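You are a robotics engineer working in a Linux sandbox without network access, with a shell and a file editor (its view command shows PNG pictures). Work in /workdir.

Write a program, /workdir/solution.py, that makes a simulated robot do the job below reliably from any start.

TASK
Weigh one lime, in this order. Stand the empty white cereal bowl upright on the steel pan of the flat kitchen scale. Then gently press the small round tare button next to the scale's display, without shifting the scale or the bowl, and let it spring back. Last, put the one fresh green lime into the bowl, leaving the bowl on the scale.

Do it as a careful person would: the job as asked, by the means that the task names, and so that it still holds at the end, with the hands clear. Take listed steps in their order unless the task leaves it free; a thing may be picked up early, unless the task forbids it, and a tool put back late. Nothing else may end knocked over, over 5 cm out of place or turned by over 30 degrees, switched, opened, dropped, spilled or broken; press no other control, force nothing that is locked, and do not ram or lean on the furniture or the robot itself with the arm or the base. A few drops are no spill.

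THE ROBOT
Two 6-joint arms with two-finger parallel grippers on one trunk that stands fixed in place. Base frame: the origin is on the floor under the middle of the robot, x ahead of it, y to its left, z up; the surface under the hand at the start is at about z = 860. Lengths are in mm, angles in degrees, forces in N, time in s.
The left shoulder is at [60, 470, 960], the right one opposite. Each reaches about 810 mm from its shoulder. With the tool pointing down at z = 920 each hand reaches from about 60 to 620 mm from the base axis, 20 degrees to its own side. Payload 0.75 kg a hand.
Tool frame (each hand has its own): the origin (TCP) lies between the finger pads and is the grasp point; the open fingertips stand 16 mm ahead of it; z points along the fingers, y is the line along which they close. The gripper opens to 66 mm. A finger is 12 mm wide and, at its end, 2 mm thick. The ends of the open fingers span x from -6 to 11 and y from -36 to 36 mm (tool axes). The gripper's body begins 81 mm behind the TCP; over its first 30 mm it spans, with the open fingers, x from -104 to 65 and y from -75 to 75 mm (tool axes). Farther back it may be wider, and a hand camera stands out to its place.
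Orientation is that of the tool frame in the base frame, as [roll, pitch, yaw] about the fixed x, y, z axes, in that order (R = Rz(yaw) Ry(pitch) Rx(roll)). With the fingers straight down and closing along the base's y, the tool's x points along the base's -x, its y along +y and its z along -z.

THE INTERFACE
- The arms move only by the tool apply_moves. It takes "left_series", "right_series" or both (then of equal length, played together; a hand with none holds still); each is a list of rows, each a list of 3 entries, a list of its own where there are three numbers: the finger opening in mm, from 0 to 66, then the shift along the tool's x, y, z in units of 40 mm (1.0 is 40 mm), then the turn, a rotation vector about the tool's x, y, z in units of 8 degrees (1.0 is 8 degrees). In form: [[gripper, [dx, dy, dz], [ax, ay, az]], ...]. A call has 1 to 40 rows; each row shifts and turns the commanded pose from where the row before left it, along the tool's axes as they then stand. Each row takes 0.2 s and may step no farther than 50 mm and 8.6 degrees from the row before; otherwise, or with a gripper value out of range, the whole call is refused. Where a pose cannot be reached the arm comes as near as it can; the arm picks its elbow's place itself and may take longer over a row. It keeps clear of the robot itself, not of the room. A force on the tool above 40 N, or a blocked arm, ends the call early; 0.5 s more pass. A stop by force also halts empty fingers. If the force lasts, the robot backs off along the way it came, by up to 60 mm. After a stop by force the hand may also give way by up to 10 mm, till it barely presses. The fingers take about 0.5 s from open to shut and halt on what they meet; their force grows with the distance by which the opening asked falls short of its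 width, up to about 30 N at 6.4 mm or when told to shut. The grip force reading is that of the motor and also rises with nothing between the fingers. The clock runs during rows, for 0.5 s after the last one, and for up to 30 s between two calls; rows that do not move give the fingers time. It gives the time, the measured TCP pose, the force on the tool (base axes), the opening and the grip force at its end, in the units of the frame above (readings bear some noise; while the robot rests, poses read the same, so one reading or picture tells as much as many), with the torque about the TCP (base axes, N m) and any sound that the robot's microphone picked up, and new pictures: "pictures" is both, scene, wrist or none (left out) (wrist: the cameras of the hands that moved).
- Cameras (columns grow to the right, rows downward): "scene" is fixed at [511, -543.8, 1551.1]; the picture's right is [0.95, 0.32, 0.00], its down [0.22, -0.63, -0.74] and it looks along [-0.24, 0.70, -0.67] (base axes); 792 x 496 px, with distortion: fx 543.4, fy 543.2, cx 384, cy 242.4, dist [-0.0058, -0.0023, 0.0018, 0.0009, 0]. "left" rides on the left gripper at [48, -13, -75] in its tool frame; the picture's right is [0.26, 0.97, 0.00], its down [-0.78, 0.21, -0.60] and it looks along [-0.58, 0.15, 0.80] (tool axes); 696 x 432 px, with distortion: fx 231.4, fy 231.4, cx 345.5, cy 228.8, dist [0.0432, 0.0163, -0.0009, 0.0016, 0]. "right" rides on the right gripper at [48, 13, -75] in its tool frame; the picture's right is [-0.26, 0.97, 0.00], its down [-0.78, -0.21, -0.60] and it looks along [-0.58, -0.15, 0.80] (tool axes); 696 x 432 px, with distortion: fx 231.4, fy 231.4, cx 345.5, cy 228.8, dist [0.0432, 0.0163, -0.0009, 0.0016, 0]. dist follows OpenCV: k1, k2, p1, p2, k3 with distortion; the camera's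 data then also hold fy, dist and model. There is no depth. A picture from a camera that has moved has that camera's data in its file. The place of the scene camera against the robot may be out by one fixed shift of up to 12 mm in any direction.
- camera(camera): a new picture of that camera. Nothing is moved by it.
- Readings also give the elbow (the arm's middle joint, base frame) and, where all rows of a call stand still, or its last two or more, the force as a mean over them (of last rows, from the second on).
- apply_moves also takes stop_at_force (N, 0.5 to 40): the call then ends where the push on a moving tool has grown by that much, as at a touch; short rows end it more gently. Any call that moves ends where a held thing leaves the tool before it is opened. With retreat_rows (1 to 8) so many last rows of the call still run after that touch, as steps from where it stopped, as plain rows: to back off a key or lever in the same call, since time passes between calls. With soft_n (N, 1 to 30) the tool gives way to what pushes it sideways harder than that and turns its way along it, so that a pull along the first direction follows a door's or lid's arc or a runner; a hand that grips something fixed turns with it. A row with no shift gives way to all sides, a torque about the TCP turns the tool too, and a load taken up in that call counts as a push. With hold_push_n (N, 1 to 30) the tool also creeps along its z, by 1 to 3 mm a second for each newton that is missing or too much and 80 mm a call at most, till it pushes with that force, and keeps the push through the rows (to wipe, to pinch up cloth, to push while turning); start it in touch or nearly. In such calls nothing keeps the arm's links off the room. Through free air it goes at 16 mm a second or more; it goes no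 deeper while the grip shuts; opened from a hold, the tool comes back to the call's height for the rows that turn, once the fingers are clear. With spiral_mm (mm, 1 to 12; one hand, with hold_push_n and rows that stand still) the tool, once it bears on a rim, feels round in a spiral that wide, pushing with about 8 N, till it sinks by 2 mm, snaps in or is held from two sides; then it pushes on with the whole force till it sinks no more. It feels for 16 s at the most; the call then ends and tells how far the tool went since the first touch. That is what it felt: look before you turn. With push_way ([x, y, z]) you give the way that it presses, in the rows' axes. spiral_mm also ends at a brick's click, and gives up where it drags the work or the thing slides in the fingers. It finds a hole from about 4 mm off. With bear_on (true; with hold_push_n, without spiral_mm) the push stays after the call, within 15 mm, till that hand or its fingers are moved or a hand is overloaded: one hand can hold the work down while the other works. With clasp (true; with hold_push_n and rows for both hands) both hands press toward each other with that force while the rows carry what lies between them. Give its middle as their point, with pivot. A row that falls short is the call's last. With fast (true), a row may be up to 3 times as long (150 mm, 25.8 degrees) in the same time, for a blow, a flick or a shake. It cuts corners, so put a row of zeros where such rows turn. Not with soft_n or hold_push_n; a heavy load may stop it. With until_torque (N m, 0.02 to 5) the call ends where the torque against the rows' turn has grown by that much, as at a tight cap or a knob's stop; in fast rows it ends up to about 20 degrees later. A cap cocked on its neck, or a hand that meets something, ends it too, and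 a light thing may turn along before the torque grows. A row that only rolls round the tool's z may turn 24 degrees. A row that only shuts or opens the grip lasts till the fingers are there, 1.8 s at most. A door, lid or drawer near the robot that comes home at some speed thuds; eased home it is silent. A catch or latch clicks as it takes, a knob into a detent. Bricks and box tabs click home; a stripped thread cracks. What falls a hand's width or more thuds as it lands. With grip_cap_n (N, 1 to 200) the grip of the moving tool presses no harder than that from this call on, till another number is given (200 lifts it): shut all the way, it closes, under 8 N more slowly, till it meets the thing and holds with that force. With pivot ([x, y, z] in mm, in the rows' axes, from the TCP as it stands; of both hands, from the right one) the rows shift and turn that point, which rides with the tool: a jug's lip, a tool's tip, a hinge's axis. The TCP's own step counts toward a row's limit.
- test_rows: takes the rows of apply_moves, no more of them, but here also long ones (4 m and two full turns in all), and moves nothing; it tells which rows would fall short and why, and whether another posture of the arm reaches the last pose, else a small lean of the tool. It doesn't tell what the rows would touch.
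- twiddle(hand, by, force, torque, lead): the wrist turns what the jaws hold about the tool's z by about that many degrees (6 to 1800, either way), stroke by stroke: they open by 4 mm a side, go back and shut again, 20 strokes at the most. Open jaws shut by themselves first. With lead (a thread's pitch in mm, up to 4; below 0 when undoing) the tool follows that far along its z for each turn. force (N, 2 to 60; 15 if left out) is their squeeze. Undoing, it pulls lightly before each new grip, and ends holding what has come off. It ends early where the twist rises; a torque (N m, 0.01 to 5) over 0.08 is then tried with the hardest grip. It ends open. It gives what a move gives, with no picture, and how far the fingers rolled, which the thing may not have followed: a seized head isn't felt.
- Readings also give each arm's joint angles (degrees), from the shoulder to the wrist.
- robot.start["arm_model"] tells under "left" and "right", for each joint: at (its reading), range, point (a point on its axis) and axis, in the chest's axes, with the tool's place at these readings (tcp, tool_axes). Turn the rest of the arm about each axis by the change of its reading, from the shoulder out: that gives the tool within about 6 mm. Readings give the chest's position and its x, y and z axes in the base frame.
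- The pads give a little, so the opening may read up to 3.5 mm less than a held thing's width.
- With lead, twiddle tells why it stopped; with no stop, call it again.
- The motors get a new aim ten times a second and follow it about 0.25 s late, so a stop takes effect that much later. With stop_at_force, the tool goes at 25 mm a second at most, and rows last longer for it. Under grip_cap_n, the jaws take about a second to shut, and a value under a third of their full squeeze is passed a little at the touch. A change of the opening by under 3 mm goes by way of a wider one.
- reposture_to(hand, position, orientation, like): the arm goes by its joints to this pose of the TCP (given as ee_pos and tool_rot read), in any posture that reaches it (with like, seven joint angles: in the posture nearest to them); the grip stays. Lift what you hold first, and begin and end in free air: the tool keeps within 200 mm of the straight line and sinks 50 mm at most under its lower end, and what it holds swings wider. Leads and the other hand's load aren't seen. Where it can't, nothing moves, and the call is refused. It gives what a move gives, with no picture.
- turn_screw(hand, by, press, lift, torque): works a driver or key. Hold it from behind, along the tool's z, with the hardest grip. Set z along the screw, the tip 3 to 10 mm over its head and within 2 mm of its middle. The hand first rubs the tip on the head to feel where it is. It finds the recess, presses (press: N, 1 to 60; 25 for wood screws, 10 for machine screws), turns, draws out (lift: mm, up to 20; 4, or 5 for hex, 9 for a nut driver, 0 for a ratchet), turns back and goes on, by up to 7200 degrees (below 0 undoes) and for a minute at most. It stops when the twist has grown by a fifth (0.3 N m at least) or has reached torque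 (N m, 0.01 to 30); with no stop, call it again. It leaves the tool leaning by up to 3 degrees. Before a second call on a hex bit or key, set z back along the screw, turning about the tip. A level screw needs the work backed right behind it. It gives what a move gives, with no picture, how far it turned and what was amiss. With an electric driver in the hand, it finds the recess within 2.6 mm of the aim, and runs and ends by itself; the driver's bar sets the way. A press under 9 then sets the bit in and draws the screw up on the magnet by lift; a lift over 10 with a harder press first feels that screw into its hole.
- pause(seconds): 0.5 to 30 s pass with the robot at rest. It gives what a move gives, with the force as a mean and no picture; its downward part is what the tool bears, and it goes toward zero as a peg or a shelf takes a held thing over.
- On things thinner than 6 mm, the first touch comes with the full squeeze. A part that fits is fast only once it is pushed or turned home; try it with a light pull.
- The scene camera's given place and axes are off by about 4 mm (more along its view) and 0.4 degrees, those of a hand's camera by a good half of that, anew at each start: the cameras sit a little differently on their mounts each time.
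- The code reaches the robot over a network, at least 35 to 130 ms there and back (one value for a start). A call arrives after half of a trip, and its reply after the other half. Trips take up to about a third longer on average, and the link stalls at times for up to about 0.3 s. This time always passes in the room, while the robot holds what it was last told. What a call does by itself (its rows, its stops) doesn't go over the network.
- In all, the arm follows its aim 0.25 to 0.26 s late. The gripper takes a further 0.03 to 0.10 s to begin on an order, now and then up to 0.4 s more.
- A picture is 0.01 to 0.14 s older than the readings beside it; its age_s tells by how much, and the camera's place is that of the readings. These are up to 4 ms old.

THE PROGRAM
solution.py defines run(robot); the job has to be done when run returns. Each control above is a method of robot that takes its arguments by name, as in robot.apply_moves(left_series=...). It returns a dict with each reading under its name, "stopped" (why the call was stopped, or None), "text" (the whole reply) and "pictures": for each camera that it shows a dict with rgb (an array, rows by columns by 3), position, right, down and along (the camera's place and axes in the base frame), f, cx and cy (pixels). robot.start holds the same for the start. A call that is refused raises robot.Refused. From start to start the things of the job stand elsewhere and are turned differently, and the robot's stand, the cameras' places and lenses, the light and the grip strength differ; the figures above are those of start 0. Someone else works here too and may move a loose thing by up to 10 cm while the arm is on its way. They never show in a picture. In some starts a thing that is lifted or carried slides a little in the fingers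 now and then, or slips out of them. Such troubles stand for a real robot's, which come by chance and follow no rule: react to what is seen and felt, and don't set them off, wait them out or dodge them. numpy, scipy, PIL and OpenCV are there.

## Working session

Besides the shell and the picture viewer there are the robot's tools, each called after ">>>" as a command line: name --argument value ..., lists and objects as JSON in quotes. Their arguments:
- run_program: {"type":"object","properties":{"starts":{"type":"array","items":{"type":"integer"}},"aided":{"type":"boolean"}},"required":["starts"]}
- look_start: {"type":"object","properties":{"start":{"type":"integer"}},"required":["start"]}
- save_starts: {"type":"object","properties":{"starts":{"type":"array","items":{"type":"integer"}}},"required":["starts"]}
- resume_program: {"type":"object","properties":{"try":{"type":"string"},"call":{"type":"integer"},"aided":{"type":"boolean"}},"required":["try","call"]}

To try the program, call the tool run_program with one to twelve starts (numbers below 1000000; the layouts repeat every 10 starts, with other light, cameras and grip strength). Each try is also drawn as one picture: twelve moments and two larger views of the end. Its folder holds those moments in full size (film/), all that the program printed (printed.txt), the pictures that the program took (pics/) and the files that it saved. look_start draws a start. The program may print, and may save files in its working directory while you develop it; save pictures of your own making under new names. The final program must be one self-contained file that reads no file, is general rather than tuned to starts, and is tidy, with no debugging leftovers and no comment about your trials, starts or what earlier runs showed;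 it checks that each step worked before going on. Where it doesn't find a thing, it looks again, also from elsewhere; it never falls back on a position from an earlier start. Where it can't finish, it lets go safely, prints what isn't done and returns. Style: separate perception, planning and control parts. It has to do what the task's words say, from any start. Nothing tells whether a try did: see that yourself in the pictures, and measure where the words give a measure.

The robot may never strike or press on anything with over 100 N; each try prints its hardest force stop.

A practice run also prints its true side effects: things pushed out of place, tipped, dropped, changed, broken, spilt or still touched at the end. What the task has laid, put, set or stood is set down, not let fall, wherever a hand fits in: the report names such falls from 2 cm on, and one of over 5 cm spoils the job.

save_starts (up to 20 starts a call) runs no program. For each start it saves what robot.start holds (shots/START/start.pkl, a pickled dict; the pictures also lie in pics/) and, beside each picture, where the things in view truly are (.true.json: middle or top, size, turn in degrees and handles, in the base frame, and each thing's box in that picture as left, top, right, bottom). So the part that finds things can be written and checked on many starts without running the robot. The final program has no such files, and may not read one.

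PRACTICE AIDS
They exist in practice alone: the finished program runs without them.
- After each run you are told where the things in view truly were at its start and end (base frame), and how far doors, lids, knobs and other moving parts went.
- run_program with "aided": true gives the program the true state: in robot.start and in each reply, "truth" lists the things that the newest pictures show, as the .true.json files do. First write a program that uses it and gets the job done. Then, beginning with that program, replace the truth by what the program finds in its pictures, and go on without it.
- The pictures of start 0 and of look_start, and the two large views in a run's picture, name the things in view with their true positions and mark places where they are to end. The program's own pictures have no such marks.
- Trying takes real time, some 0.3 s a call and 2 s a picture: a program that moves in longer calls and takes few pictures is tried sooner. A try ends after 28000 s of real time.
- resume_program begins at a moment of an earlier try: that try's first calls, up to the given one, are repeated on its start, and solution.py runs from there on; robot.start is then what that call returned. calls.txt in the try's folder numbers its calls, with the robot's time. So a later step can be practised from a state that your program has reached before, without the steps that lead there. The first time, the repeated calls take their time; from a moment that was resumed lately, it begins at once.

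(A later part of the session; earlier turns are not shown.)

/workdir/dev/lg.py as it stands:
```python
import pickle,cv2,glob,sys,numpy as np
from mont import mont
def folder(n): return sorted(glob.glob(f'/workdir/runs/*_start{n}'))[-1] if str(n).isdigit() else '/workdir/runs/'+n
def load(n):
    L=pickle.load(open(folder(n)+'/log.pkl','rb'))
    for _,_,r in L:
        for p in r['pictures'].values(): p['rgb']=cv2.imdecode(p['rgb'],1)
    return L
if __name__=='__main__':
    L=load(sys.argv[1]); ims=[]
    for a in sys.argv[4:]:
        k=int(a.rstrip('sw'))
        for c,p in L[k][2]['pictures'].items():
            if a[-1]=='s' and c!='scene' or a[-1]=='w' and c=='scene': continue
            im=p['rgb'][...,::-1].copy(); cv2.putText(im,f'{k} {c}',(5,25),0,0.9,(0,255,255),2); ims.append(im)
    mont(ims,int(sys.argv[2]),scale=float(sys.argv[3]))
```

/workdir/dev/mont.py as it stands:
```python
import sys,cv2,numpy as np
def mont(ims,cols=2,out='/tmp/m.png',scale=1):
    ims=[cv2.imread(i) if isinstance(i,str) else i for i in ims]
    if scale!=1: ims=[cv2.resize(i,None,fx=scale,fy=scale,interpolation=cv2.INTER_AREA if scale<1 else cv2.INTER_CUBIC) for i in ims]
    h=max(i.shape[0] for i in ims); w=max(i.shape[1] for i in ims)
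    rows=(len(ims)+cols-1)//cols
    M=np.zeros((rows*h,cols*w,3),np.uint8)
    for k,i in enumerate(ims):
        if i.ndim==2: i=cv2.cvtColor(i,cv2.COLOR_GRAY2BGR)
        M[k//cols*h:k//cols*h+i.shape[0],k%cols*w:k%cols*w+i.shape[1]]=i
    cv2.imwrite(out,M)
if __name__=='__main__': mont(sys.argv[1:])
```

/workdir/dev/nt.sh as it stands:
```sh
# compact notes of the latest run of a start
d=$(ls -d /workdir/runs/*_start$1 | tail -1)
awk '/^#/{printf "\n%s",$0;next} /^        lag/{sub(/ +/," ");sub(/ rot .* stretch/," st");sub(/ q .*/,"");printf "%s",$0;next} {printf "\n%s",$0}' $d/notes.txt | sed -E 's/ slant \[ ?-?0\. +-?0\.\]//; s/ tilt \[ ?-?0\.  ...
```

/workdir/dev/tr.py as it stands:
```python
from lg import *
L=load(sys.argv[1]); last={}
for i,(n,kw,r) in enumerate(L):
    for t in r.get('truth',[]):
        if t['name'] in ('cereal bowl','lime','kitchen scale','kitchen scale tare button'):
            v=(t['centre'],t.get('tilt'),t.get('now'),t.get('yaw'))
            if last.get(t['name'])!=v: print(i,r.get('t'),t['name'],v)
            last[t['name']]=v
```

>>> run_program --starts '[110,119,101,120,121,122,123,124,125,126,127,128]' --aided true

```text
start 110: the program ran to its end; ended at 157 s after 90 calls; force stops 0; side effects: none; picture: runs/027_start110/film.png
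truly, at the start (base frame, mm): cereal bowl middle [490.0, 230.0, 894.0], turned -90.0 degrees; kitchen scale pan top [548.0, 30.0, 878.0], turned -90.0 degrees; kitchen scale tare button middle [444.0, -25.0, 879.0], slid to -0.0 (shut 0.0, open 2.0); lime middle [423.0, -167.0, 883.0], turned -149.0 degrees; kitchen scale middle [530.0, 30.0, 869.0], turned -90.0 degrees; teaspoon middle [580.0, -110.0, 867.0], turned -5.0 degrees; mug middle [600.0, -220.0, 907.0], turned -130.0 degrees; measuring jug middle [610.0, 400.0, 932.0], turned -120.0 degrees; mug middle [560.0, -340.0, 907.0], turned -160.0 degrees
truly, at the end (base frame, mm): cereal bowl middle [540.0, 22.0, 912.0], turned -111.0 degrees; kitchen scale pan top [548.0, 30.0, 878.0], turned -90.0 degrees; kitchen scale tare button middle [444.0, -25.0, 879.0], slid to -0.0 (shut 0.0, open 2.0); lime middle [549.0, 36.0, 910.0], turned -125.0 degrees
truly, parts that move: kitchen scale tare button slides from 0 (shut) to 2 (open) mm: -0 at the start, -0 to 2 on the way, -0 at the end
Setback: the bowl slid in the fingers.
Done: the bowl is on the scale, tared, with the lime in it.

start 119: the program ran to its end; ended at 120 s after 67 calls; force stops 0; side effects: none; picture: runs/027_start119/film.png
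truly, at the start (base frame, mm): cereal bowl middle [440.0, 180.0, 894.0], turned -90.0 degrees; kitchen scale pan top [498.0, -20.0, 878.0], turned -90.0 degrees; kitchen scale tare button middle [394.0, -75.0, 879.0], slid to -0.0 (shut 0.0, open 2.0); lime middle [283.0, -53.0, 883.0], turned -172.0 degrees; kitchen scale middle [480.0, -20.0, 869.0], turned -90.0 degrees; teaspoon middle [530.0, -160.0, 867.0], turned -5.0 degrees; mug middle [550.0, -270.0, 907.0], turned -130.0 degrees; measuring jug middle [560.0, 350.0, 932.0], turned -120.0 degrees
truly, at the end (base frame, mm): cereal bowl middle [499.0, -24.0, 912.0], turned -103.0 degrees; kitchen scale tare button middle [394.0, -75.0, 879.0], slid to -0.0 (shut 0.0, open 2.0); lime middle [508.0, -19.0, 909.0], turned -135.0 degrees
truly, parts that move: kitchen scale tare button slides from 0 (shut) to 2 (open) mm: -0 at the start, -0 to 2 on the way, -0 at the end
Done: the bowl is on the scale, tared, with the lime in it.

start 101: the program ran to its end; ended at 116 s after 65 calls; force stops 0; side effects: none; picture: runs/027_start101/film.png
truly, at the start (base frame, mm): cereal bowl middle [440.0, 180.0, 894.0], turned -90.0 degrees; kitchen scale pan top [498.0, -20.0, 878.0], turned -90.0 degrees; kitchen scale tare button middle [394.0, -75.0, 879.0], slid to -0.0 (shut 0.0, open 2.0); lime middle [294.0, -253.0, 883.0], turned 163.0 degrees; kitchen scale middle [480.0, -20.0, 869.0], turned -90.0 degrees; teaspoon middle [530.0, -160.0, 867.0], turned -5.0 degrees; mug middle [550.0, -270.0, 907.0], turned -130.0 degrees; mug middle [510.0, -390.0, 907.0], turned -160.0 degrees; measuring jug middle [560.0, 350.0, 932.0], turned -120.0 degrees
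truly, at the end (base frame, mm): cereal bowl middle [500.0, -24.0, 912.0], turned -101.0 degrees; kitchen scale pan top [498.0, -20.0, 878.0], turned -90.0 degrees; kitchen scale tare button middle [394.0, -75.0, 879.0], slid to -0.0 (shut 0.0, open 2.0); lime middle [510.0, -17.0, 909.0], turned -138.0 degrees; mug middle [510.0, -390.0, 907.0], turned -160.0 degrees; mug middle [550.0, -270.0, 907.0], turned -130.0 degrees
truly, parts that move: kitchen scale tare button slides from 0 (shut) to 2 (open) mm: -0 at the start, -0 to 2 on the way, -0 at the end
Done: the bowl is on the scale, tared, with the lime in it.

start 120: the program ran to its end; ended at 126 s after 65 calls; force stops 0; side effects: none; picture: runs/027_start120/film.png
truly, at the start (base frame, mm): cereal bowl middle [490.0, 230.0, 894.0], turned -90.0 degrees; kitchen scale pan top [548.0, 30.0, 878.0], turned -90.0 degrees; kitchen scale tare button middle [444.0, -25.0, 879.0], slid to -0.0 (shut 0.0, open 2.0); lime middle [423.0, -167.0, 883.0], turned -149.0 degrees; kitchen scale middle [530.0, 30.0, 869.0], turned -90.0 degrees; teaspoon middle [580.0, -110.0, 867.0], turned -5.0 degrees; mug middle [600.0, -220.0, 907.0], turned -130.0 degrees; measuring jug middle [610.0, 400.0, 932.0], turned -120.0 degrees
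truly, at the end (base frame, mm): cereal bowl middle [538.0, 22.0, 912.0], turned -109.0 degrees; kitchen scale pan top [548.0, 30.0, 878.0], turned -90.0 degrees; kitchen scale tare button middle [444.0, -25.0, 879.0], slid to -0.0 (shut 0.0, open 2.0); lime middle [548.0, 37.0, 910.0], turned -120.0 degrees
truly, parts that move: kitchen scale tare button slides from 0 (shut) to 2 (open) mm: -0 at the start, -0 to 2 on the way, -0 at the end
Done: the bowl is on the scale, tared, with the lime in it.

start 121: the program ran to its end; ended at 121 s after 66 calls; force stops 0; side effects: none; picture: runs/027_start121/film.png
truly, at the start (base frame, mm): cereal bowl middle [440.0, 180.0, 894.0], turned -90.0 degrees; kitchen scale pan top [498.0, -20.0, 878.0], turned -90.0 degrees; kitchen scale tare button middle [394.0, -75.0, 879.0], slid to -0.0 (shut 0.0, open 2.0); lime middle [294.0, -253.0, 883.0], turned 163.0 degrees; kitchen scale middle [480.0, -20.0, 869.0], turned -90.0 degrees; teaspoon middle [530.0, -160.0, 867.0], turned -5.0 degrees; mug middle [550.0, -270.0, 907.0], turned -130.0 degrees; measuring jug middle [560.0, 350.0, 932.0], turned -120.0 degrees; mug middle [510.0, -390.0, 907.0], turned -160.0 degrees
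truly, at the end (base frame, mm): cereal bowl middle [501.0, -26.0, 912.0], turned -101.0 degrees; kitchen scale pan top [498.0, -20.0, 878.0], turned -90.0 degrees; kitchen scale tare button middle [394.0, -75.0, 879.0], slid to -0.0 (shut 0.0, open 2.0); lime middle [511.0, -19.0, 909.0], turned -137.0 degrees; mug middle [510.0, -390.0, 907.0], turned -160.0 degrees; mug middle [550.0, -270.0, 907.0], turned -130.0 degrees
truly, parts that move: kitchen scale tare button slides from 0 (shut) to 2 (open) mm: -0 at the start, -0 to 2 on the way, -0 at the end
Done: the bowl is on the scale, tared, with the lime in it.

start 122: the program ran to its end; ended at 129 s after 69 calls; force stops 0; side effects: none; picture: runs/027_start122/film.png
truly, at the start (base frame, mm): cereal bowl middle [440.0, 180.0, 894.0], turned -90.0 degrees; kitchen scale pan top [498.0, -20.0, 878.0], turned -90.0 degrees; kitchen scale tare button middle [394.0, -75.0, 879.0], slid to -0.0 (shut 0.0, open 2.0); lime middle [406.0, -253.0, 883.0], turned -101.0 degrees; kitchen scale middle [480.0, -20.0, 869.0], turned -90.0 degrees; teaspoon middle [530.0, -160.0, 867.0], turned -5.0 degrees; mug middle [550.0, -270.0, 907.0], turned -130.0 degrees; measuring jug middle [560.0, 350.0, 932.0], turned -120.0 degrees; mug middle [510.0, -390.0, 907.0], turned -160.0 degrees
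truly, at the end (base frame, mm): cereal bowl middle [499.0, -26.0, 912.0], turned -104.0 degrees; kitchen scale pan top [498.0, -20.0, 878.0], turned -90.0 degrees; kitchen scale tare button middle [394.0, -75.0, 879.0], slid to -0.0 (shut 0.0, open 2.0); lime middle [510.0, -18.0, 909.0], turned 38.0 degrees
truly, parts that move: kitchen scale tare button slides from 0 (shut) to 2 (open) mm: -0 at the start, -0 to 2 on the way, -0 at the end
Done: the bowl is on the scale, tared, with the lime in it.

start 123: the program ran to its end; ended at 135 s after 72 calls; force stops 0; side effects: none; picture: runs/027_start123/film.png
truly, at the start (base frame, mm): cereal bowl middle [490.0, 230.0, 894.0], turned -90.0 degrees; kitchen scale pan top [548.0, 30.0, 878.0], turned -90.0 degrees; kitchen scale tare button middle [444.0, -25.0, 879.0], slid to -0.0 (shut 0.0, open 2.0); lime middle [282.0, -59.0, 883.0], turned 122.0 degrees; kitchen scale middle [530.0, 30.0, 869.0], turned -90.0 degrees; teaspoon middle [580.0, -110.0, 867.0], turned -5.0 degrees; mug middle [600.0, -220.0, 907.0], turned -130.0 degrees; measuring jug middle [610.0, 400.0, 932.0], turned -120.0 degrees; mug middle [560.0, -340.0, 907.0], turned -160.0 degrees
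truly, at the end (base frame, mm): cereal bowl middle [548.0, 32.0, 912.0], turned -112.0 degrees; kitchen scale pan top [548.0, 30.0, 878.0], turned -90.0 degrees; kitchen scale tare button middle [444.0, -25.0, 879.0], slid to -0.0 (shut 0.0, open 2.0); lime middle [560.0, 21.0, 909.0], turned 133.0 degrees
truly, parts that move: kitchen scale tare button slides from 0 (shut) to 2 (open) mm: -0 at the start, -0 to 2 on the way, -0 at the end
Done: the bowl is on the scale, tared, with the lime in it.

start 124: the program ran to its end; ended at 117 s after 64 calls; force stops 0; side effects: none; picture: runs/027_start124/film.png
truly, at the start (base frame, mm): cereal bowl middle [440.0, 180.0, 894.0], turned -90.0 degrees; kitchen scale pan top [498.0, -20.0, 878.0], turned -90.0 degrees; kitchen scale tare button middle [394.0, -75.0, 879.0], slid to -0.0 (shut 0.0, open 2.0); lime middle [431.0, -272.0, 883.0], turned 146.0 degrees; kitchen scale middle [480.0, -20.0, 869.0], turned -90.0 degrees; teaspoon middle [530.0, -160.0, 867.0], turned -5.0 degrees; mug middle [550.0, -270.0, 907.0], turned -130.0 degrees; measuring jug middle [560.0, 350.0, 932.0], turned -120.0 degrees; mug middle [510.0, -390.0, 907.0], turned -160.0 degrees
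truly, at the end (base frame, mm): cereal bowl middle [498.0, -21.0, 912.0], turned -100.0 degrees; kitchen scale pan top [498.0, -20.0, 878.0], turned -90.0 degrees; kitchen scale tare button middle [394.0, -75.0, 879.0], slid to -0.0 (shut 0.0, open 2.0); lime middle [514.0, -15.0, 910.0], turned -135.0 degrees
truly, parts that move: kitchen scale tare button slides from 0 (shut) to 2 (open) mm: -0 at the start, -0 to 2 on the way, -0 at the end
Done: the bowl is on the scale, tared, with the lime in it.

start 125: the program ran to its end; ended at 126 s after 68 calls; force stops 0; side effects: none; picture: runs/027_start125/film.png
truly, at the start (base frame, mm): cereal bowl middle [490.0, 180.0, 894.0], turned -90.0 degrees; kitchen scale pan top [548.0, -20.0, 878.0], turned -90.0 degrees; kitchen scale tare button middle [444.0, -75.0, 879.0], slid to -0.0 (shut 0.0, open 2.0); lime middle [340.0, -230.0, 883.0], turned -170.0 degrees; kitchen scale middle [530.0, -20.0, 869.0], turned -90.0 degrees; teaspoon middle [580.0, -160.0, 867.0], turned -5.0 degrees; mug middle [600.0, -270.0, 907.0], turned -130.0 degrees
truly, at the end (base frame, mm): cereal bowl middle [548.0, -19.0, 912.0], turned -102.0 degrees; kitchen scale tare button middle [444.0, -75.0, 879.0], slid to -0.0 (shut 0.0, open 2.0); lime middle [558.0, -5.0, 910.0], turned -142.0 degrees
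truly, parts that move: kitchen scale tare button slides from 0 (shut) to 2 (open) mm: -0 at the start, -0 to 2 on the way, -0 at the end
Done: the bowl is on the scale, tared, with the lime in it.

start 126: the program ran to its end; ended at 114 s after 66 calls; force stops 0; side effects: none; picture: runs/027_start126/film.png
truly, at the start (base frame, mm): cereal bowl middle [440.0, 180.0, 894.0], turned -90.0 degrees; kitchen scale pan top [498.0, -20.0, 878.0], turned -90.0 degrees; kitchen scale tare button middle [394.0, -75.0, 879.0], slid to -0.0 (shut 0.0, open 2.0); lime middle [381.0, -233.0, 883.0], turned -155.0 degrees; kitchen scale middle [480.0, -20.0, 869.0], turned -90.0 degrees; teaspoon middle [530.0, -160.0, 867.0], turned -5.0 degrees; mug middle [550.0, -270.0, 907.0], turned -130.0 degrees; mug middle [510.0, -390.0, 907.0], turned -160.0 degrees; measuring jug middle [560.0, 350.0, 932.0], turned -120.0 degrees
truly, at the end (base frame, mm): cereal bowl middle [493.0, -25.0, 912.0], turned -109.0 degrees; kitchen scale tare button middle [394.0, -75.0, 879.0], slid to -0.0 (shut 0.0, open 2.0); lime middle [500.0, -19.0, 909.0], turned -130.0 degrees
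truly, parts that move: kitchen scale tare button slides from 0 (shut) to 2 (open) mm: -0 at the start, -0 to 2 on the way, -0 at the end
Done: the bowl is on the scale, tared, with the lime in it.

start 127: the program ran to its end; ended at 121 s after 64 calls; force stops 0; side effects: none; picture: runs/027_start127/film.png
truly, at the start (base frame, mm): cereal bowl middle [440.0, 180.0, 894.0], turned -90.0 degrees; kitchen scale pan top [498.0, -20.0, 878.0], turned -90.0 degrees; kitchen scale tare button middle [394.0, -75.0, 879.0], slid to -0.0 (shut 0.0, open 2.0); lime middle [295.0, -225.0, 883.0], turned -6.0 degrees; kitchen scale middle [480.0, -20.0, 869.0], turned -90.0 degrees; measuring jug middle [560.0, 350.0, 932.0], turned -120.0 degrees; teaspoon middle [530.0, -160.0, 867.0], turned -5.0 degrees; mug middle [550.0, -270.0, 907.0], turned -130.0 degrees; mug middle [510.0, -390.0, 907.0], turned -160.0 degrees
truly, at the end (base frame, mm): cereal bowl middle [500.0, -20.0, 912.0], turned -100.0 degrees; kitchen scale pan top [498.0, -20.0, 878.0], turned -90.0 degrees; kitchen scale tare button middle [394.0, -75.0, 879.0], slid to -0.0 (shut 0.0, open 2.0); lime middle [509.0, -17.0, 909.0], turned 38.0 degrees
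truly, parts that move: kitchen scale tare button slides from 0 (shut) to 2 (open) mm: -0 at the start, -0 to 2 on the way, -0 at the end
Done: the bowl is on the scale, tared, with the lime in it.

start 128: the program ran to its end; ended at 134 s after 71 calls; force stops 0; side effects: none; picture: runs/027_start128/film.png
truly, at the start (base frame, mm): cereal bowl middle [490.0, 230.0, 894.0], turned -90.0 degrees; kitchen scale pan top [548.0, 30.0, 878.0], turned -90.0 degrees; kitchen scale tare button middle [444.0, -25.0, 879.0], slid to -0.0 (shut 0.0, open 2.0); lime middle [302.0, -168.0, 883.0], turned 123.0 degrees; kitchen scale middle [530.0, 30.0, 869.0], turned -90.0 degrees; teaspoon middle [580.0, -110.0, 867.0], turned -5.0 degrees; mug middle [600.0, -220.0, 907.0], turned -130.0 degrees; measuring jug middle [610.0, 400.0, 932.0], turned -120.0 degrees; mug middle [560.0, -340.0, 907.0], turned -160.0 degrees
truly, at the end (base frame, mm): cereal bowl middle [538.0, 21.0, 912.0], turned -117.0 degrees; kitchen scale pan top [548.0, 30.0, 878.0], turned -90.0 degrees; kitchen scale tare button middle [444.0, -25.0, 879.0], slid to -0.0 (shut 0.0, open 2.0); lime middle [544.0, 35.0, 909.0], turned -116.0 degrees
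truly, parts that move: kitchen scale tare button slides from 0 (shut) to 2 (open) mm: -0 at the start, -0 to 2 on the way, -0 at the end
Done: the bowl is on the scale, tared, with the lime in it.
```

```bash
cd /workdir/dev && python an.py 027; sh nt.sh 110 | cut -c1-150 | sed -n '/#10 /,/#24 /p'; python tr.py 110 | head -14; python - <<'EOF'
from lg import *
ims=[]
for n,k in (('027_start110',13),('026_start119',14),('027_start120',13),('015_start47',13)):
    L=load(n); im=L[k][2]['pictures']['scene']['rgb'][...,::-1]
    ims.append(cv2.resize(im[110:330,400:660],None,fx=3,fy=3,interpolation=cv2.INTER_CUBIC))
mont(ims,2,scale=1.0)
EOF
```

```text
027_start101 lgrip9 fall2 rgrip44 fall2 off[ 2. -4.] shift0 tilt0 F29 0.92 0.87 0.97 0.80 0.95 None: [] ['True'] lean ['22'] ['click'] []
027_start110 lgrip10 w16@12 w10@15 fall0 lgrip10 fall0 rgrip46 fall13 off[-8. -8.] shift0 tilt0 F28 0.94 0.88 0.98 0.97 0.94 None: [] ['True'] lean ['39'] ['click'] ['Setback: the bowl slid in the fingers.']
027_start119 lgrip10 fall1 rgrip44 fall2 off[ 1. -4.] shift0 tilt0 F28 0.86 0.91 0.97 0.90 0.92 None: [] ['True'] lean ['22'] ['click'] []
027_start120 lgrip11 fall2 rgrip46 fall14 off[-10.  -8.] shift0 tilt0 F36 0.93 0.92 1.00 0.77 0.98 None: [] ['True'] lean ['40'] ['click'] []
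027_start121 lgrip10 fall2 rgrip44 fall2 off[ 3. -6.] shift0 tilt0 F28 0.92 0.91 0.93 0.87 0.92 None: [] ['True'] lean ['21'] ['click'] []
027_start122 lgrip10 fall2 rgrip44 fall4 off[ 1. -6.] shift0 tilt0 F27 0.93 0.93 1.00 1.00 0.95 None: [] ['True'] lean ['22'] ['click'] []
027_start123 lgrip9 fall0 lgrip44 fall5 off[0. 2.] shift0 tilt0 F32 0.88 0.89 0.90 0.80 0.93 None: [] ['True'] lean ['31'] ['click'] []
027_start124 lgrip9 fall1 rgrip44 fall3 off[ 0. -1.] shift0 tilt0 F30 0.94 0.86 0.95 0.92 0.94 None: [] ['True'] lean ['24'] ['click'] []
027_start125 lgrip10 fall1 rgrip44 fall5 off[0. 1.] shift0 tilt0 F34 0.88 0.93 0.97 0.85 0.88 None: [] ['True'] lean ['31'] ['click'] []
027_start126 lgrip10 fall1 rgrip45 fall2 off[ 0. -5.] shift5 tilt1 F30 0.92 0.93 1.00 0.90 0.93 None: [] ['True'] lean ['22'] ['click'] []
027_start127 lgrip9 fall1 rgrip44 fall3 off[2. 0.] shift0 tilt0 F30 0.92 0.89 0.98 0.87 0.85 None: [] ['True'] lean ['24'] ['click'] []
027_start128 lgrip9 fall0 rgrip44 fall12 off[-8. -8.] shift2 tilt0 F34 0.94 0.88 0.92 0.73 0.96 None: [] ['True'] lean ['36'] ['click'] []
#10 t30.9 l n5 [427.5, 263.8, 910.8] F[-1.2, -0.5, 5.1] w56.0/0.0 lag [-1.7 0.8 -1.3] st 377
#11 t32.5 l n3 [428.4, 263.9, 910.4] F[1.7, 0.0, 6.6] w10.1/33.7 {'grip_cap_n': 200.0} lag [-0.8 0.9 -1.7] st 377
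#12 t34.4 l n7 [424.4, 265.8, 968.7] F[1.7, -1.2, -13.2] w15.6/33.4 lag [ -4.5 1.7 -24. ] st 413
 expected [481.4 227.7 992.4]
#13 tNone {'camera': 'scene'} ['scene'] 
 find_carried_bowl: [488.8 184.6 992.4] yaw 0.0 slant [10.2 19.8] sup 0.96 seen 0.83 (0.5s)
 track_scale: [525.3 27.3 882.8] yaw 0.2 sup 0.99 seen 1.00 (0.3s)
>>> Setback: the bowl slid in the fingers.
#14 t36.5 l n3 [429.0, 263.4, 953.8] F[1.0, -1.4, 3.0] w15.6/32.9 lag [-3.9 1.2 -4.6] st 401
#15 t37.5 l n2 [428.4, 264.0, 934.7] F[1.0, -0.6, 3.1] w10.3/33.1 lag [-3.9 1.3 -4.3] st 392
#16 t38.4 l n2 [429.2, 264.1, 931.4] F[0.8, -1.3, 3.7] w10.2/33.3 lag [-3.1 1.4 -4.1] st 390
#17 t39.4 l n2 [428.8, 264.3, 927.0] F[0.6, -0.9, 3.3] w10.2/32.6 lag [-3.1 1.7 -5. ] st 388
#18 t40.4 l n2 [428.9, 264.0, 924.0] F[1.6, 0.8, 2.9] w10.2/33.6 lag [-2.8 1.6 -4.5] st 387
#19 t41.3 l n2 [428.7, 264.2, 920.4] F[3.1, -1.8, 2.3] w10.2/33.0 lag [-2.8 1.9 -4.6] st 385
#20 t42.3 l n2 [428.9, 264.2, 916.9] F[1.1, -0.8, 4.2] w10.2/32.4 lag [-2.4 2. -4.6] st 384
#21 t43.2 l n2 [429.1, 263.9, 914.8] F[1.8, -2.2, 5.2] w10.2/33.2 lag [-2. 1.9 -3.2] st 382
#22 t44.2 l n2 [429.9, 263.6, 913.9] F[0.2, -0.6, 5.7] w10.1/33.2 lag [-0.8 1.6 -0.6] st 381
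#23 t45.1 l n2 [429.4, 263.4, 911.4] F[0.7, -0.7, 8.0] w10.0/32.8 lag [-0.6 1.2 0.4] st 379
#24 t46.5 l n3 [429.1, 263.5, 909.8] F[1.0, -1.6, 5.8] w40.2/0.0 lag [-0.9 1.3 -1.2] st 379
0 0.0 cereal bowl ([490.0, 230.0, 894.0], 0, None, -90.0)
0 0.0 kitchen scale tare button ([444.0, -25.0, 879.0], None, -0.0, None)
0 0.0 lime ([423.0, -167.0, 883.0], 0, None, -149.0)
0 0.0 kitchen scale ([530.0, 30.0, 869.0], 0, None, -90.0)
11 32.5 cereal bowl ([490.0, 229.0, 894.0], 1, None, -91.0)
12 34.4 cereal bowl ([476.0, 235.0, 924.0], 22, None, -95.0)
14 36.5 cereal bowl ([481.0, 232.0, 911.0], 20, None, -95.0)
15 37.5 cereal bowl ([488.0, 227.0, 913.0], 4, None, -94.0)
16 38.4 cereal bowl ([489.0, 227.0, 910.0], 3, None, -94.0)
17 39.4 cereal bowl ([488.0, 227.0, 906.0], 3, None, -94.0)
18 40.4 cereal bowl ([489.0, 227.0, 903.0], 3, None, -94.0)
19 41.3 cereal bowl ([488.0, 227.0, 900.0], 3, None, -94.0)
20 42.3 cereal bowl ([489.0, 227.0, 896.0], 3, None, -94.0)
21 43.2 cereal bowl ([489.0, 227.0, 895.0], 2, None, -94.0)
```

View /tmp/m.png

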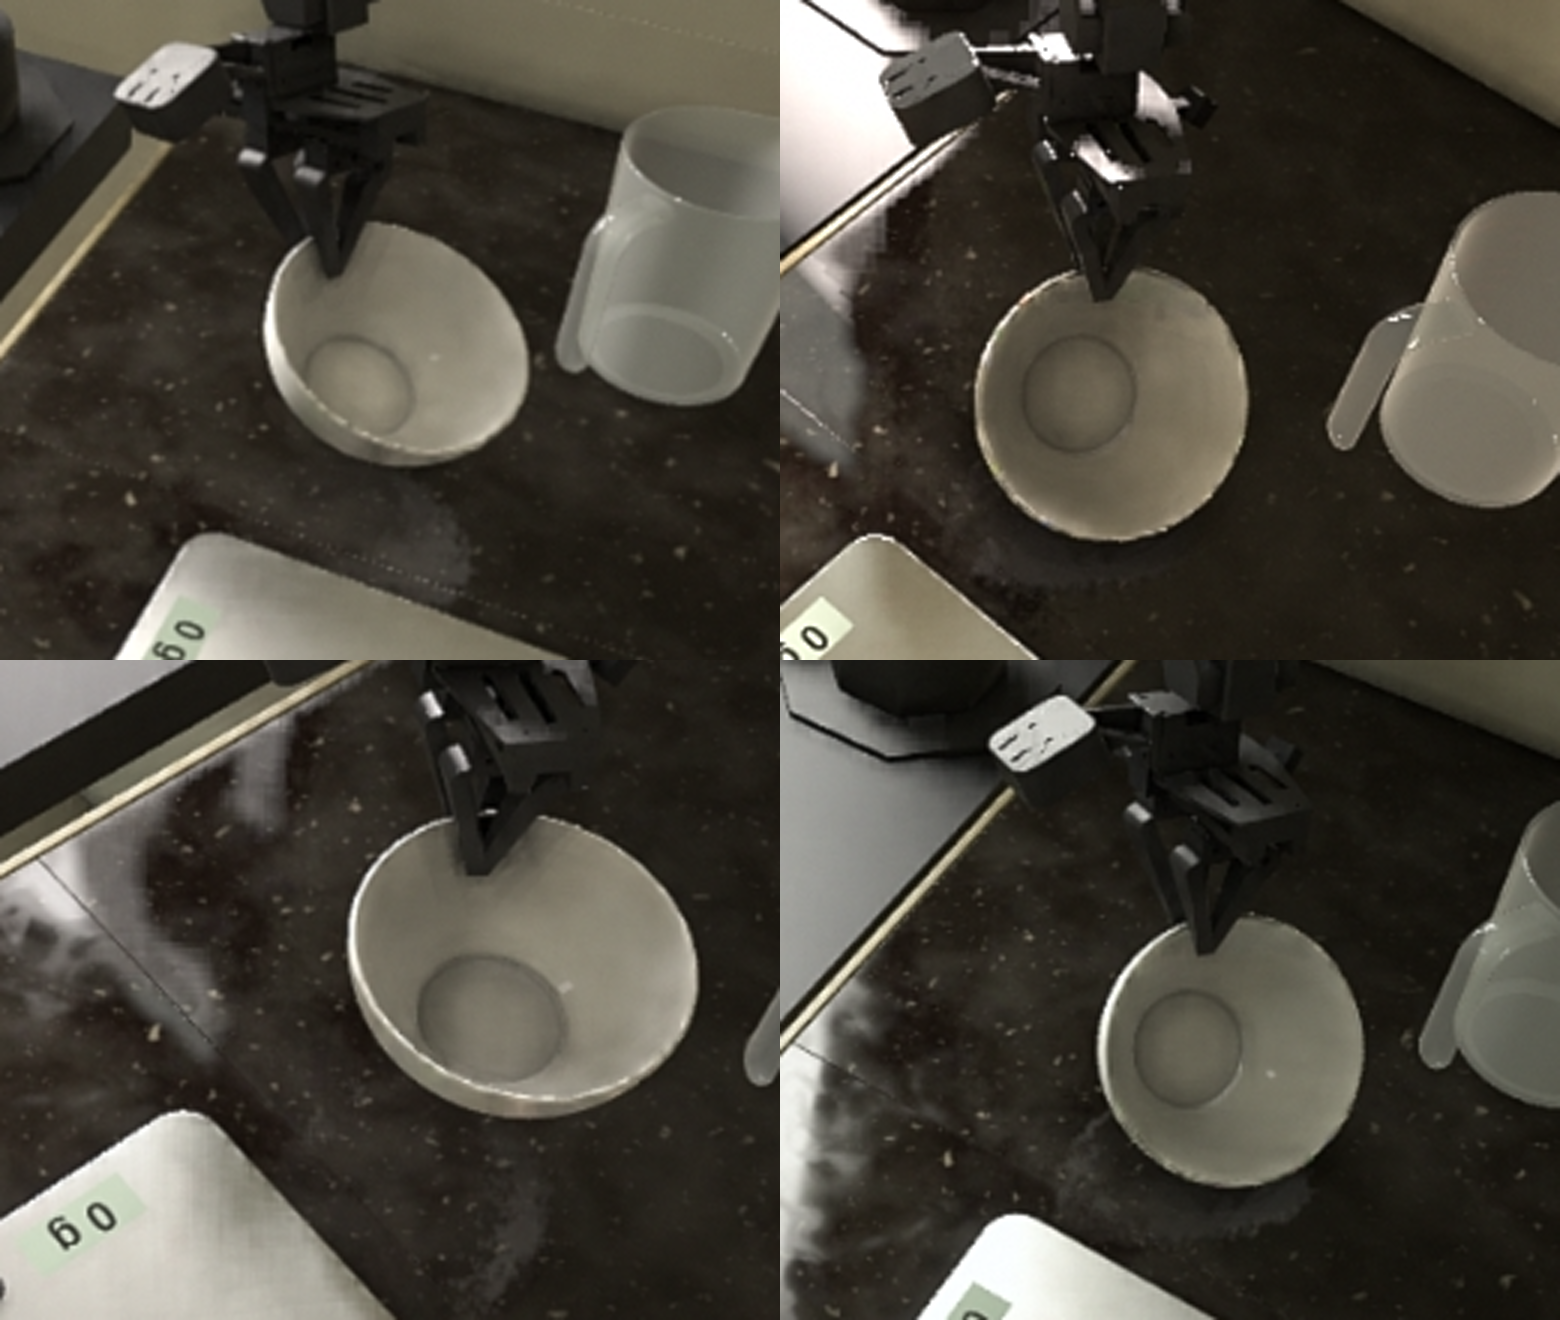

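```bash
cd /workdir/dev && python tr.py 126 | grep -v lime | tail -22; sh nt.sh 126 | cut -c1-150 | sed -n '/#22 /,/#35 /p'; python tr.py 128 | grep bowl | tail -6;  sh nt.sh 128 | cut -c1-150 | sed -n '/#29 /,/#37 /p'
```

```text
11 29.2 cereal bowl ([440.0, 178.0, 895.0], 1, None, -92.0)
12 31.2 cereal bowl ([436.0, 182.0, 955.0], 3, None, -92.0)
14 35.6 cereal bowl ([495.0, -15.0, 940.0], 1, None, -102.0)
16 37.7 cereal bowl ([495.0, -24.0, 937.0], 1, None, -103.0)
17 38.6 cereal bowl ([496.0, -25.0, 937.0], 1, None, -103.0)
18 39.6 cereal bowl ([496.0, -26.0, 935.0], 1, None, -103.0)
19 40.6 cereal bowl ([496.0, -25.0, 931.0], 1, None, -103.0)
20 41.6 cereal bowl ([496.0, -25.0, 928.0], 1, None, -103.0)
21 42.5 cereal bowl ([496.0, -23.0, 923.0], 1, None, -103.0)
22 43.5 cereal bowl ([497.0, -23.0, 921.0], 1, None, -103.0)
23 44.4 cereal bowl ([497.0, -23.0, 919.0], 1, None, -103.0)
24 45.4 cereal bowl ([496.0, -22.0, 914.0], 1, None, -103.0)
25 46.4 cereal bowl ([496.0, -23.0, 912.0], 1, None, -103.0)
26 47.3 cereal bowl ([497.0, -24.0, 912.0], 1, None, -103.0)
27 48.3 cereal bowl ([497.0, -24.0, 913.0], 1, None, -103.0)
29 50.6 cereal bowl ([498.0, -25.0, 912.0], 0, None, -103.0)
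43 72.4 kitchen scale tare button ([394.0, -75.0, 879.0], None, 0.4, None)
44 73.3 kitchen scale tare button ([394.0, -75.0, 878.0], None, 1.2, None)
45 74.3 kitchen scale tare button ([394.0, -75.0, 877.0], None, 2.0, None)
46 75.9 kitchen scale tare button ([394.0, -75.0, 879.0], None, -0.0, None)
61 106.3 cereal bowl ([497.0, -25.0, 912.0], 1, None, -103.0)
62 107.7 cereal bowl ([493.0, -25.0, 912.0], 0, None, -109.0)
#22 t43.5 l n2 [447.3, 29.1, 935.2] F[2.8, -4.4, 3.4] w9.7/27.9 lag [ -2.3 1.3 -10.3] st 547
#23 t44.4 l n2 [447.4, 28.6, 933.3] F[2.4, -3.2, 2.8] w9.7/28.3 lag [-1.9 0.9 -8.7] st 546
#24 t45.4 l n2 [446.6, 29.8, 927.9] F[3.8, -5.0, 3.2] w9.7/27.7 lag [ -2.2 2. -10.6] st 545
#25 t46.4 l n2 [447.2, 28.7, 926.0] F[3.1, -3.1, 4.3] w9.7/28.2 lag [-1.6 1.4 -9. ] st 544
#26 t47.3 l n2 [448.0, 28.0, 924.9] F[10.8, -12.5, 11.3] w9.7/27.6 lag [-0.5 0.7 -6.6] st 543
#27 t48.3 l n2 [448.1, 28.0, 924.6] F[11.5, -11.8, 11.9] w9.7/28.2 lag [ 0.3 0.3 -3.4] st 541
#28 t49.2 l n2 [447.8, 27.9, 924.3] F[10.6, -12.1, 13.1] w9.7/27.9 lag [ 0.8 -0.2 -0.2] st 539
#29 t50.6 l n3 [447.0, 28.7, 920.8] F[1.7, -3.1, 4.8] w39.8/0.2 lag [-0. 0.6 -3.7] st 539
#30 t52.6 l n7 [428.3, 50.2, 997.3] F[1.1, -0.4, -8.7] w39.8/0.1 lag [ 1.5 1.3 -32.7] st 552
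#31 t55.9 l n14 [153.5, 230.1, 1114.2] F[6.3, -11.9, 7.2] w65.9/0.1 lag [ 3.5 -4.9 -5.8] st 443
#32 t56.7 l n0 [152.7, 231.0, 1113.8] F[4.9, -10.2, 5.4] w65.9/0.0 {'hand': 'left', 'position': [150.0, 235.0, 1120.0], 'orientation': [-178.478016327
#33 tNone {'camera': 'scene'} ['scene'] 
 track_scale: [484.4 -21.9 887. ] yaw 0.3 sup 0.97 seen 0.81 (0.4s)
 find_scale_and_bowl: [484.4 -21.9 887. ] yaw 0.3 sup 0.97 seen 0.81 (1.0s)
 find_scale_and_bowl: [503. -25.8 955. ] yaw -0.0 sup 0.93 seen 1.00 (1.0s)
 find_lime: [ 384.9 -236.4 892.8] yaw 10.8 sup 1.00 seen 1.00 (0.2s)
#34 t61.2 r n13 [363.4, -117.3, 1020.3] F[-11.1, -10.9, -2.2] w65.8/0.2 ['right'] lag [-3.8 -3.5 -7.7] st 470
 track_scale: [471. -28.4 881.1] yaw -0.3 tilt [-1.6 0.9] sup 0.92 seen 0.66 (0.3s)
#35 t63.3 r n5 [368.6, -101.9, 961.6] F[2.6, 2.0, 7.3] w0.0/20.6 ['right'] lag [-0.5 -0.5 -1.1] st 454
30 58.3 cereal bowl ([539.0, 22.0, 914.0], 3, None, -113.0)
31 59.3 cereal bowl ([539.0, 22.0, 913.0], 2, None, -113.0)
32 60.3 cereal bowl ([539.0, 22.0, 913.0], 1, None, -113.0)
33 61.2 cereal bowl ([540.0, 23.0, 912.0], 0, None, -113.0)
34 62.4 cereal bowl ([540.0, 22.0, 912.0], 0, None, -113.0)
67 126.3 cereal bowl ([538.0, 21.0, 912.0], 0, None, -117.0)
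#29 t57.3 l n2 [488.6, 63.1, 930.9] F[13.6, -12.0, 7.8] w8.3/23.3 lag [ 0.8 0.7 -11.1] st 532
#30 t58.3 l n2 [487.8, 63.6, 929.3] F[14.9, -13.4, 7.8] w8.9/23.1 lag [ 1. 0.9 -9.2] st 530
#31 t59.3 l n2 [487.9, 63.6, 928.0] F[13.3, -10.8, 9.0] w9.3/23.0 lag [ 1.7 0.8 -7. ] st 529
#32 t60.3 l n2 [488.3, 64.3, 926.4] F[13.6, -10.4, 10.5] w9.3/23.0 lag [ 2.8 1.4 -5.1] st 527
#33 t61.2 l n2 [488.5, 64.8, 925.2] F[14.0, -10.8, 11.2] w9.3/23.6 lag [ 3.8 2.1 -2.8] st 526
#34 t62.4 l n2 [488.7, 64.8, 925.1] F[13.5, -9.9, 12.6] w9.2/23.3 lag [5. 2.6 0.6] st 525
#35 t63.8 l n3 [484.3, 65.4, 919.6] F[4.6, -4.1, 6.0] w39.3/0.1 lag [ 0.6 3.2 -4.9] st 525
#36 t65.8 l n7 [461.2, 84.9, 997.3] F[-1.7, 1.6, -9.1] w39.3/0.1 lag [ 0.2 0. -32.7] st 535
#37 t69.4 l n15 [154.6, 230.2, 1115.3] F[5.6, -11.0, 7.8] w66.1/0.1 lag [ 4.6 -4.8 -4.7] st 434
```

```bash
cd /workdir/dev && sh nt.sh 126 | cut -c1-170 | sed -n '/#55 /,/#65 /p'; python tr.py 126 | grep lime | tail; sh nt.sh 128 | cut -c1-170 | sed -n '/#62 /,/#69 /p'; python tr.py 128 | grep lime | tail -5; python lg.py 126 2 1.0 58w 59w 60w 66s
```

```text
#55 t94.6 r n4 [372.4, -239.7, 889.3] F[2.4, 2.0, 6.6] w65.8/0.0 lag [-0.2 1.1 -0.3] st 386
#56 t96.3 r n3 [373.0, -240.5, 888.4] F[-4.9, -3.9, 3.0] w45.3/16.0 {'grip_cap_n': 18.0} lag [ 0.4 0.3 -1.2] st 386
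 plan_lime_release: [489.6 -31.4 923. ] yaw 215.5 lean 21
#57 t99.3 r n12 [408.8, -161.3, 1016.3] F[0.1, -0.1, -9.9] w45.3/15.9 lag [ 0.4 -1.7 -24.4] st 506
 plan_lime_release: [489.6 -31.4 923. ] yaw 215.5 lean 21
#58 t101.3 r n7 [457.7, -55.2, 1015.2] F[-17.6, -20.8, -9.3] w45.3/16.1 ['right'] lag [ 0.2 -0.9 -10.5] st 569
 track_bowl: [491.4 -30.5 941.4] yaw 0.0 tilt [-1. 0.8] sup 1.00 seen 0.43 (0.2s)
 plan_lime_release: [491.5 -29.1 914.9] yaw 215.5 lean 21
#59 t103.0 r n4 [468.4, -42.1, 977.7] F[3.0, 3.4, 7.2] w45.3/16.6 ['right'] lag [-2.1 2. -4.4] st 566
 track_bowl: [493.8 -32. 941.5] yaw -0.0 tilt [-1. 0.7] sup 1.00 seen 0.38 (0.2s)
 plan_lime_release: [494. -30.6 915. ] yaw 215.3 lean 22
#60 t104.6 r n4 [479.0, -38.0, 949.3] F[2.9, 5.1, 7.2] w45.3/15.9 ['right'] lag [-2.1 1.7 -4.6] st 562
 track_bowl: [496.2 -33. 941.4] yaw 0.0 tilt [-0.9 0.8] sup 1.00 seen 0.36 (0.2s)
 plan_lime_release: [496.3 -31.6 914.8] yaw 215.1 lean 22
#61 t106.3 r n4 [493.2, -36.5, 911.4] F[-17.0, -18.9, 0.5] w45.4/16.0 lag [-5.2 -3.2 -8.1] st 568
#62 t107.7 r n3 [495.3, -36.1, 910.1] F[-19.3, -20.0, -3.7] w54.4/0.1 lag [-3.1 -2.8 -9.4] st 568
#63 t109.6 r n7 [472.8, -51.3, 996.3] F[-0.3, -1.7, -8.9] w54.4/0.0 lag [ 0.4 -0.3 -33.7] st 578
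#64 t113.4 r n16 [152.9, -229.0, 1113.4] F[5.9, 12.6, 7.2] w66.0/0.1 lag [ 2.9 6. -6.6] st 441
#65 t114.2 r n0 [151.8, -230.5, 1113.9] F[3.8, 12.6, 7.3] w66.0/0.0 {'hand': 'right', 'position': [150.0, -235.0, 1120.0], 'orientation': [178.93573890486914, -0.49710293
0 0.0 lime ([381.0, -233.0, 883.0], 0, None, -155.0)
56 96.3 lime ([381.0, -232.0, 883.0], 0, None, -155.0)
57 99.3 lime ([416.0, -148.0, 1012.0], 6, None, -130.0)
58 101.3 lime ([463.0, -39.0, 1014.0], 13, None, -124.0)
59 103.0 lime ([473.0, -26.0, 977.0], 14, None, -123.0)
60 104.6 lime ([483.0, -21.0, 949.0], 15, None, -123.0)
61 106.3 lime ([498.0, -20.0, 911.0], 14, None, -124.0)
62 107.7 lime ([500.0, -19.0, 909.0], 0, None, -130.0)
#62 t117.6 r n23 [420.6, -85.4, 999.5] F[0.7, -0.7, -9.4] w44.2/16.4 lag [ -0.2 -0.8 -30.6] st 515
 plan_lime_release: [542.3 3.4 925. ] yaw 214.4 lean 35
#63 t119.5 r n6 [486.8, -34.0, 1004.9] F[-16.3, -17.1, -6.4] w44.2/16.0 ['right'] lag [ -3.4 -1.8 -10.2] st 552
 track_bowl: [541.6 8.2 938.8] yaw 0.0 tilt [0.8 2.7] sup 0.98 seen 0.50 (0.2s)
 plan_lime_release: [541. 9. 917.] yaw 214.8 lean 35
#64 t121.3 r n4 [502.9, -15.7, 965.5] F[-17.2, -18.3, -4.3] w44.2/16.4 ['right'] lag [ -4.2 -1.2 -10.5] st 560
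 track_bowl: [542.7 8.1 939. ] yaw -0.0 tilt [1.2 2.8] sup 1.00 seen 0.35 (0.2s)
 plan_lime_release: [542.1 8.9 917.2] yaw 214.7 lean 35
#65 t123.0 r n4 [517.8, -7.2, 939.6] F[-19.6, -19.9, -3.9] w44.2/16.1 ['right'] lag [ -4.5 -2.4 -12. ] st 569
 track_bowl: [544.1 9.1 939.7] yaw -0.0 tilt [1.3 3.3] sup 1.00 seen 0.35 (0.2s)
 plan_lime_release: [543.5 9.9 918.8] yaw 214.7 lean 36
#66 t124.9 r n4 [543.9, 9.7, 920.3] F[-23.7, -23.6, -3.5] w43.9/16.2 lag [ -4.1 -2.6 -10.5] st 590
#67 t126.3 r n3 [545.7, 10.7, 920.9] F[5.2, 5.5, 6.4] w54.1/0.0 lag [-2.3 -1.6 -9.9] st 590
#68 t128.6 r n7 [525.7, -5.4, 989.7] F[-0.8, -0.2, -8.7] w54.1/0.2 lag [ 0.6 0.8 -38. ] st 593
#69 t132.8 r n18 [153.7, -230.6, 1115.4] F[5.8, 11.5, 7.4] w65.7/0.0 lag [ 3.7 4.4 -4.6] st 439
64 121.3 lime ([502.0, 1.0, 966.0], 39, None, -123.0)
65 123.0 lime ([517.0, 10.0, 940.0], 39, None, -124.0)
66 124.9 lime ([542.0, 27.0, 921.0], 40, None, -125.0)
67 126.3 lime ([546.0, 35.0, 910.0], 24, None, -119.0)
68 128.6 lime ([544.0, 35.0, 909.0], 30, None, -116.0)
```

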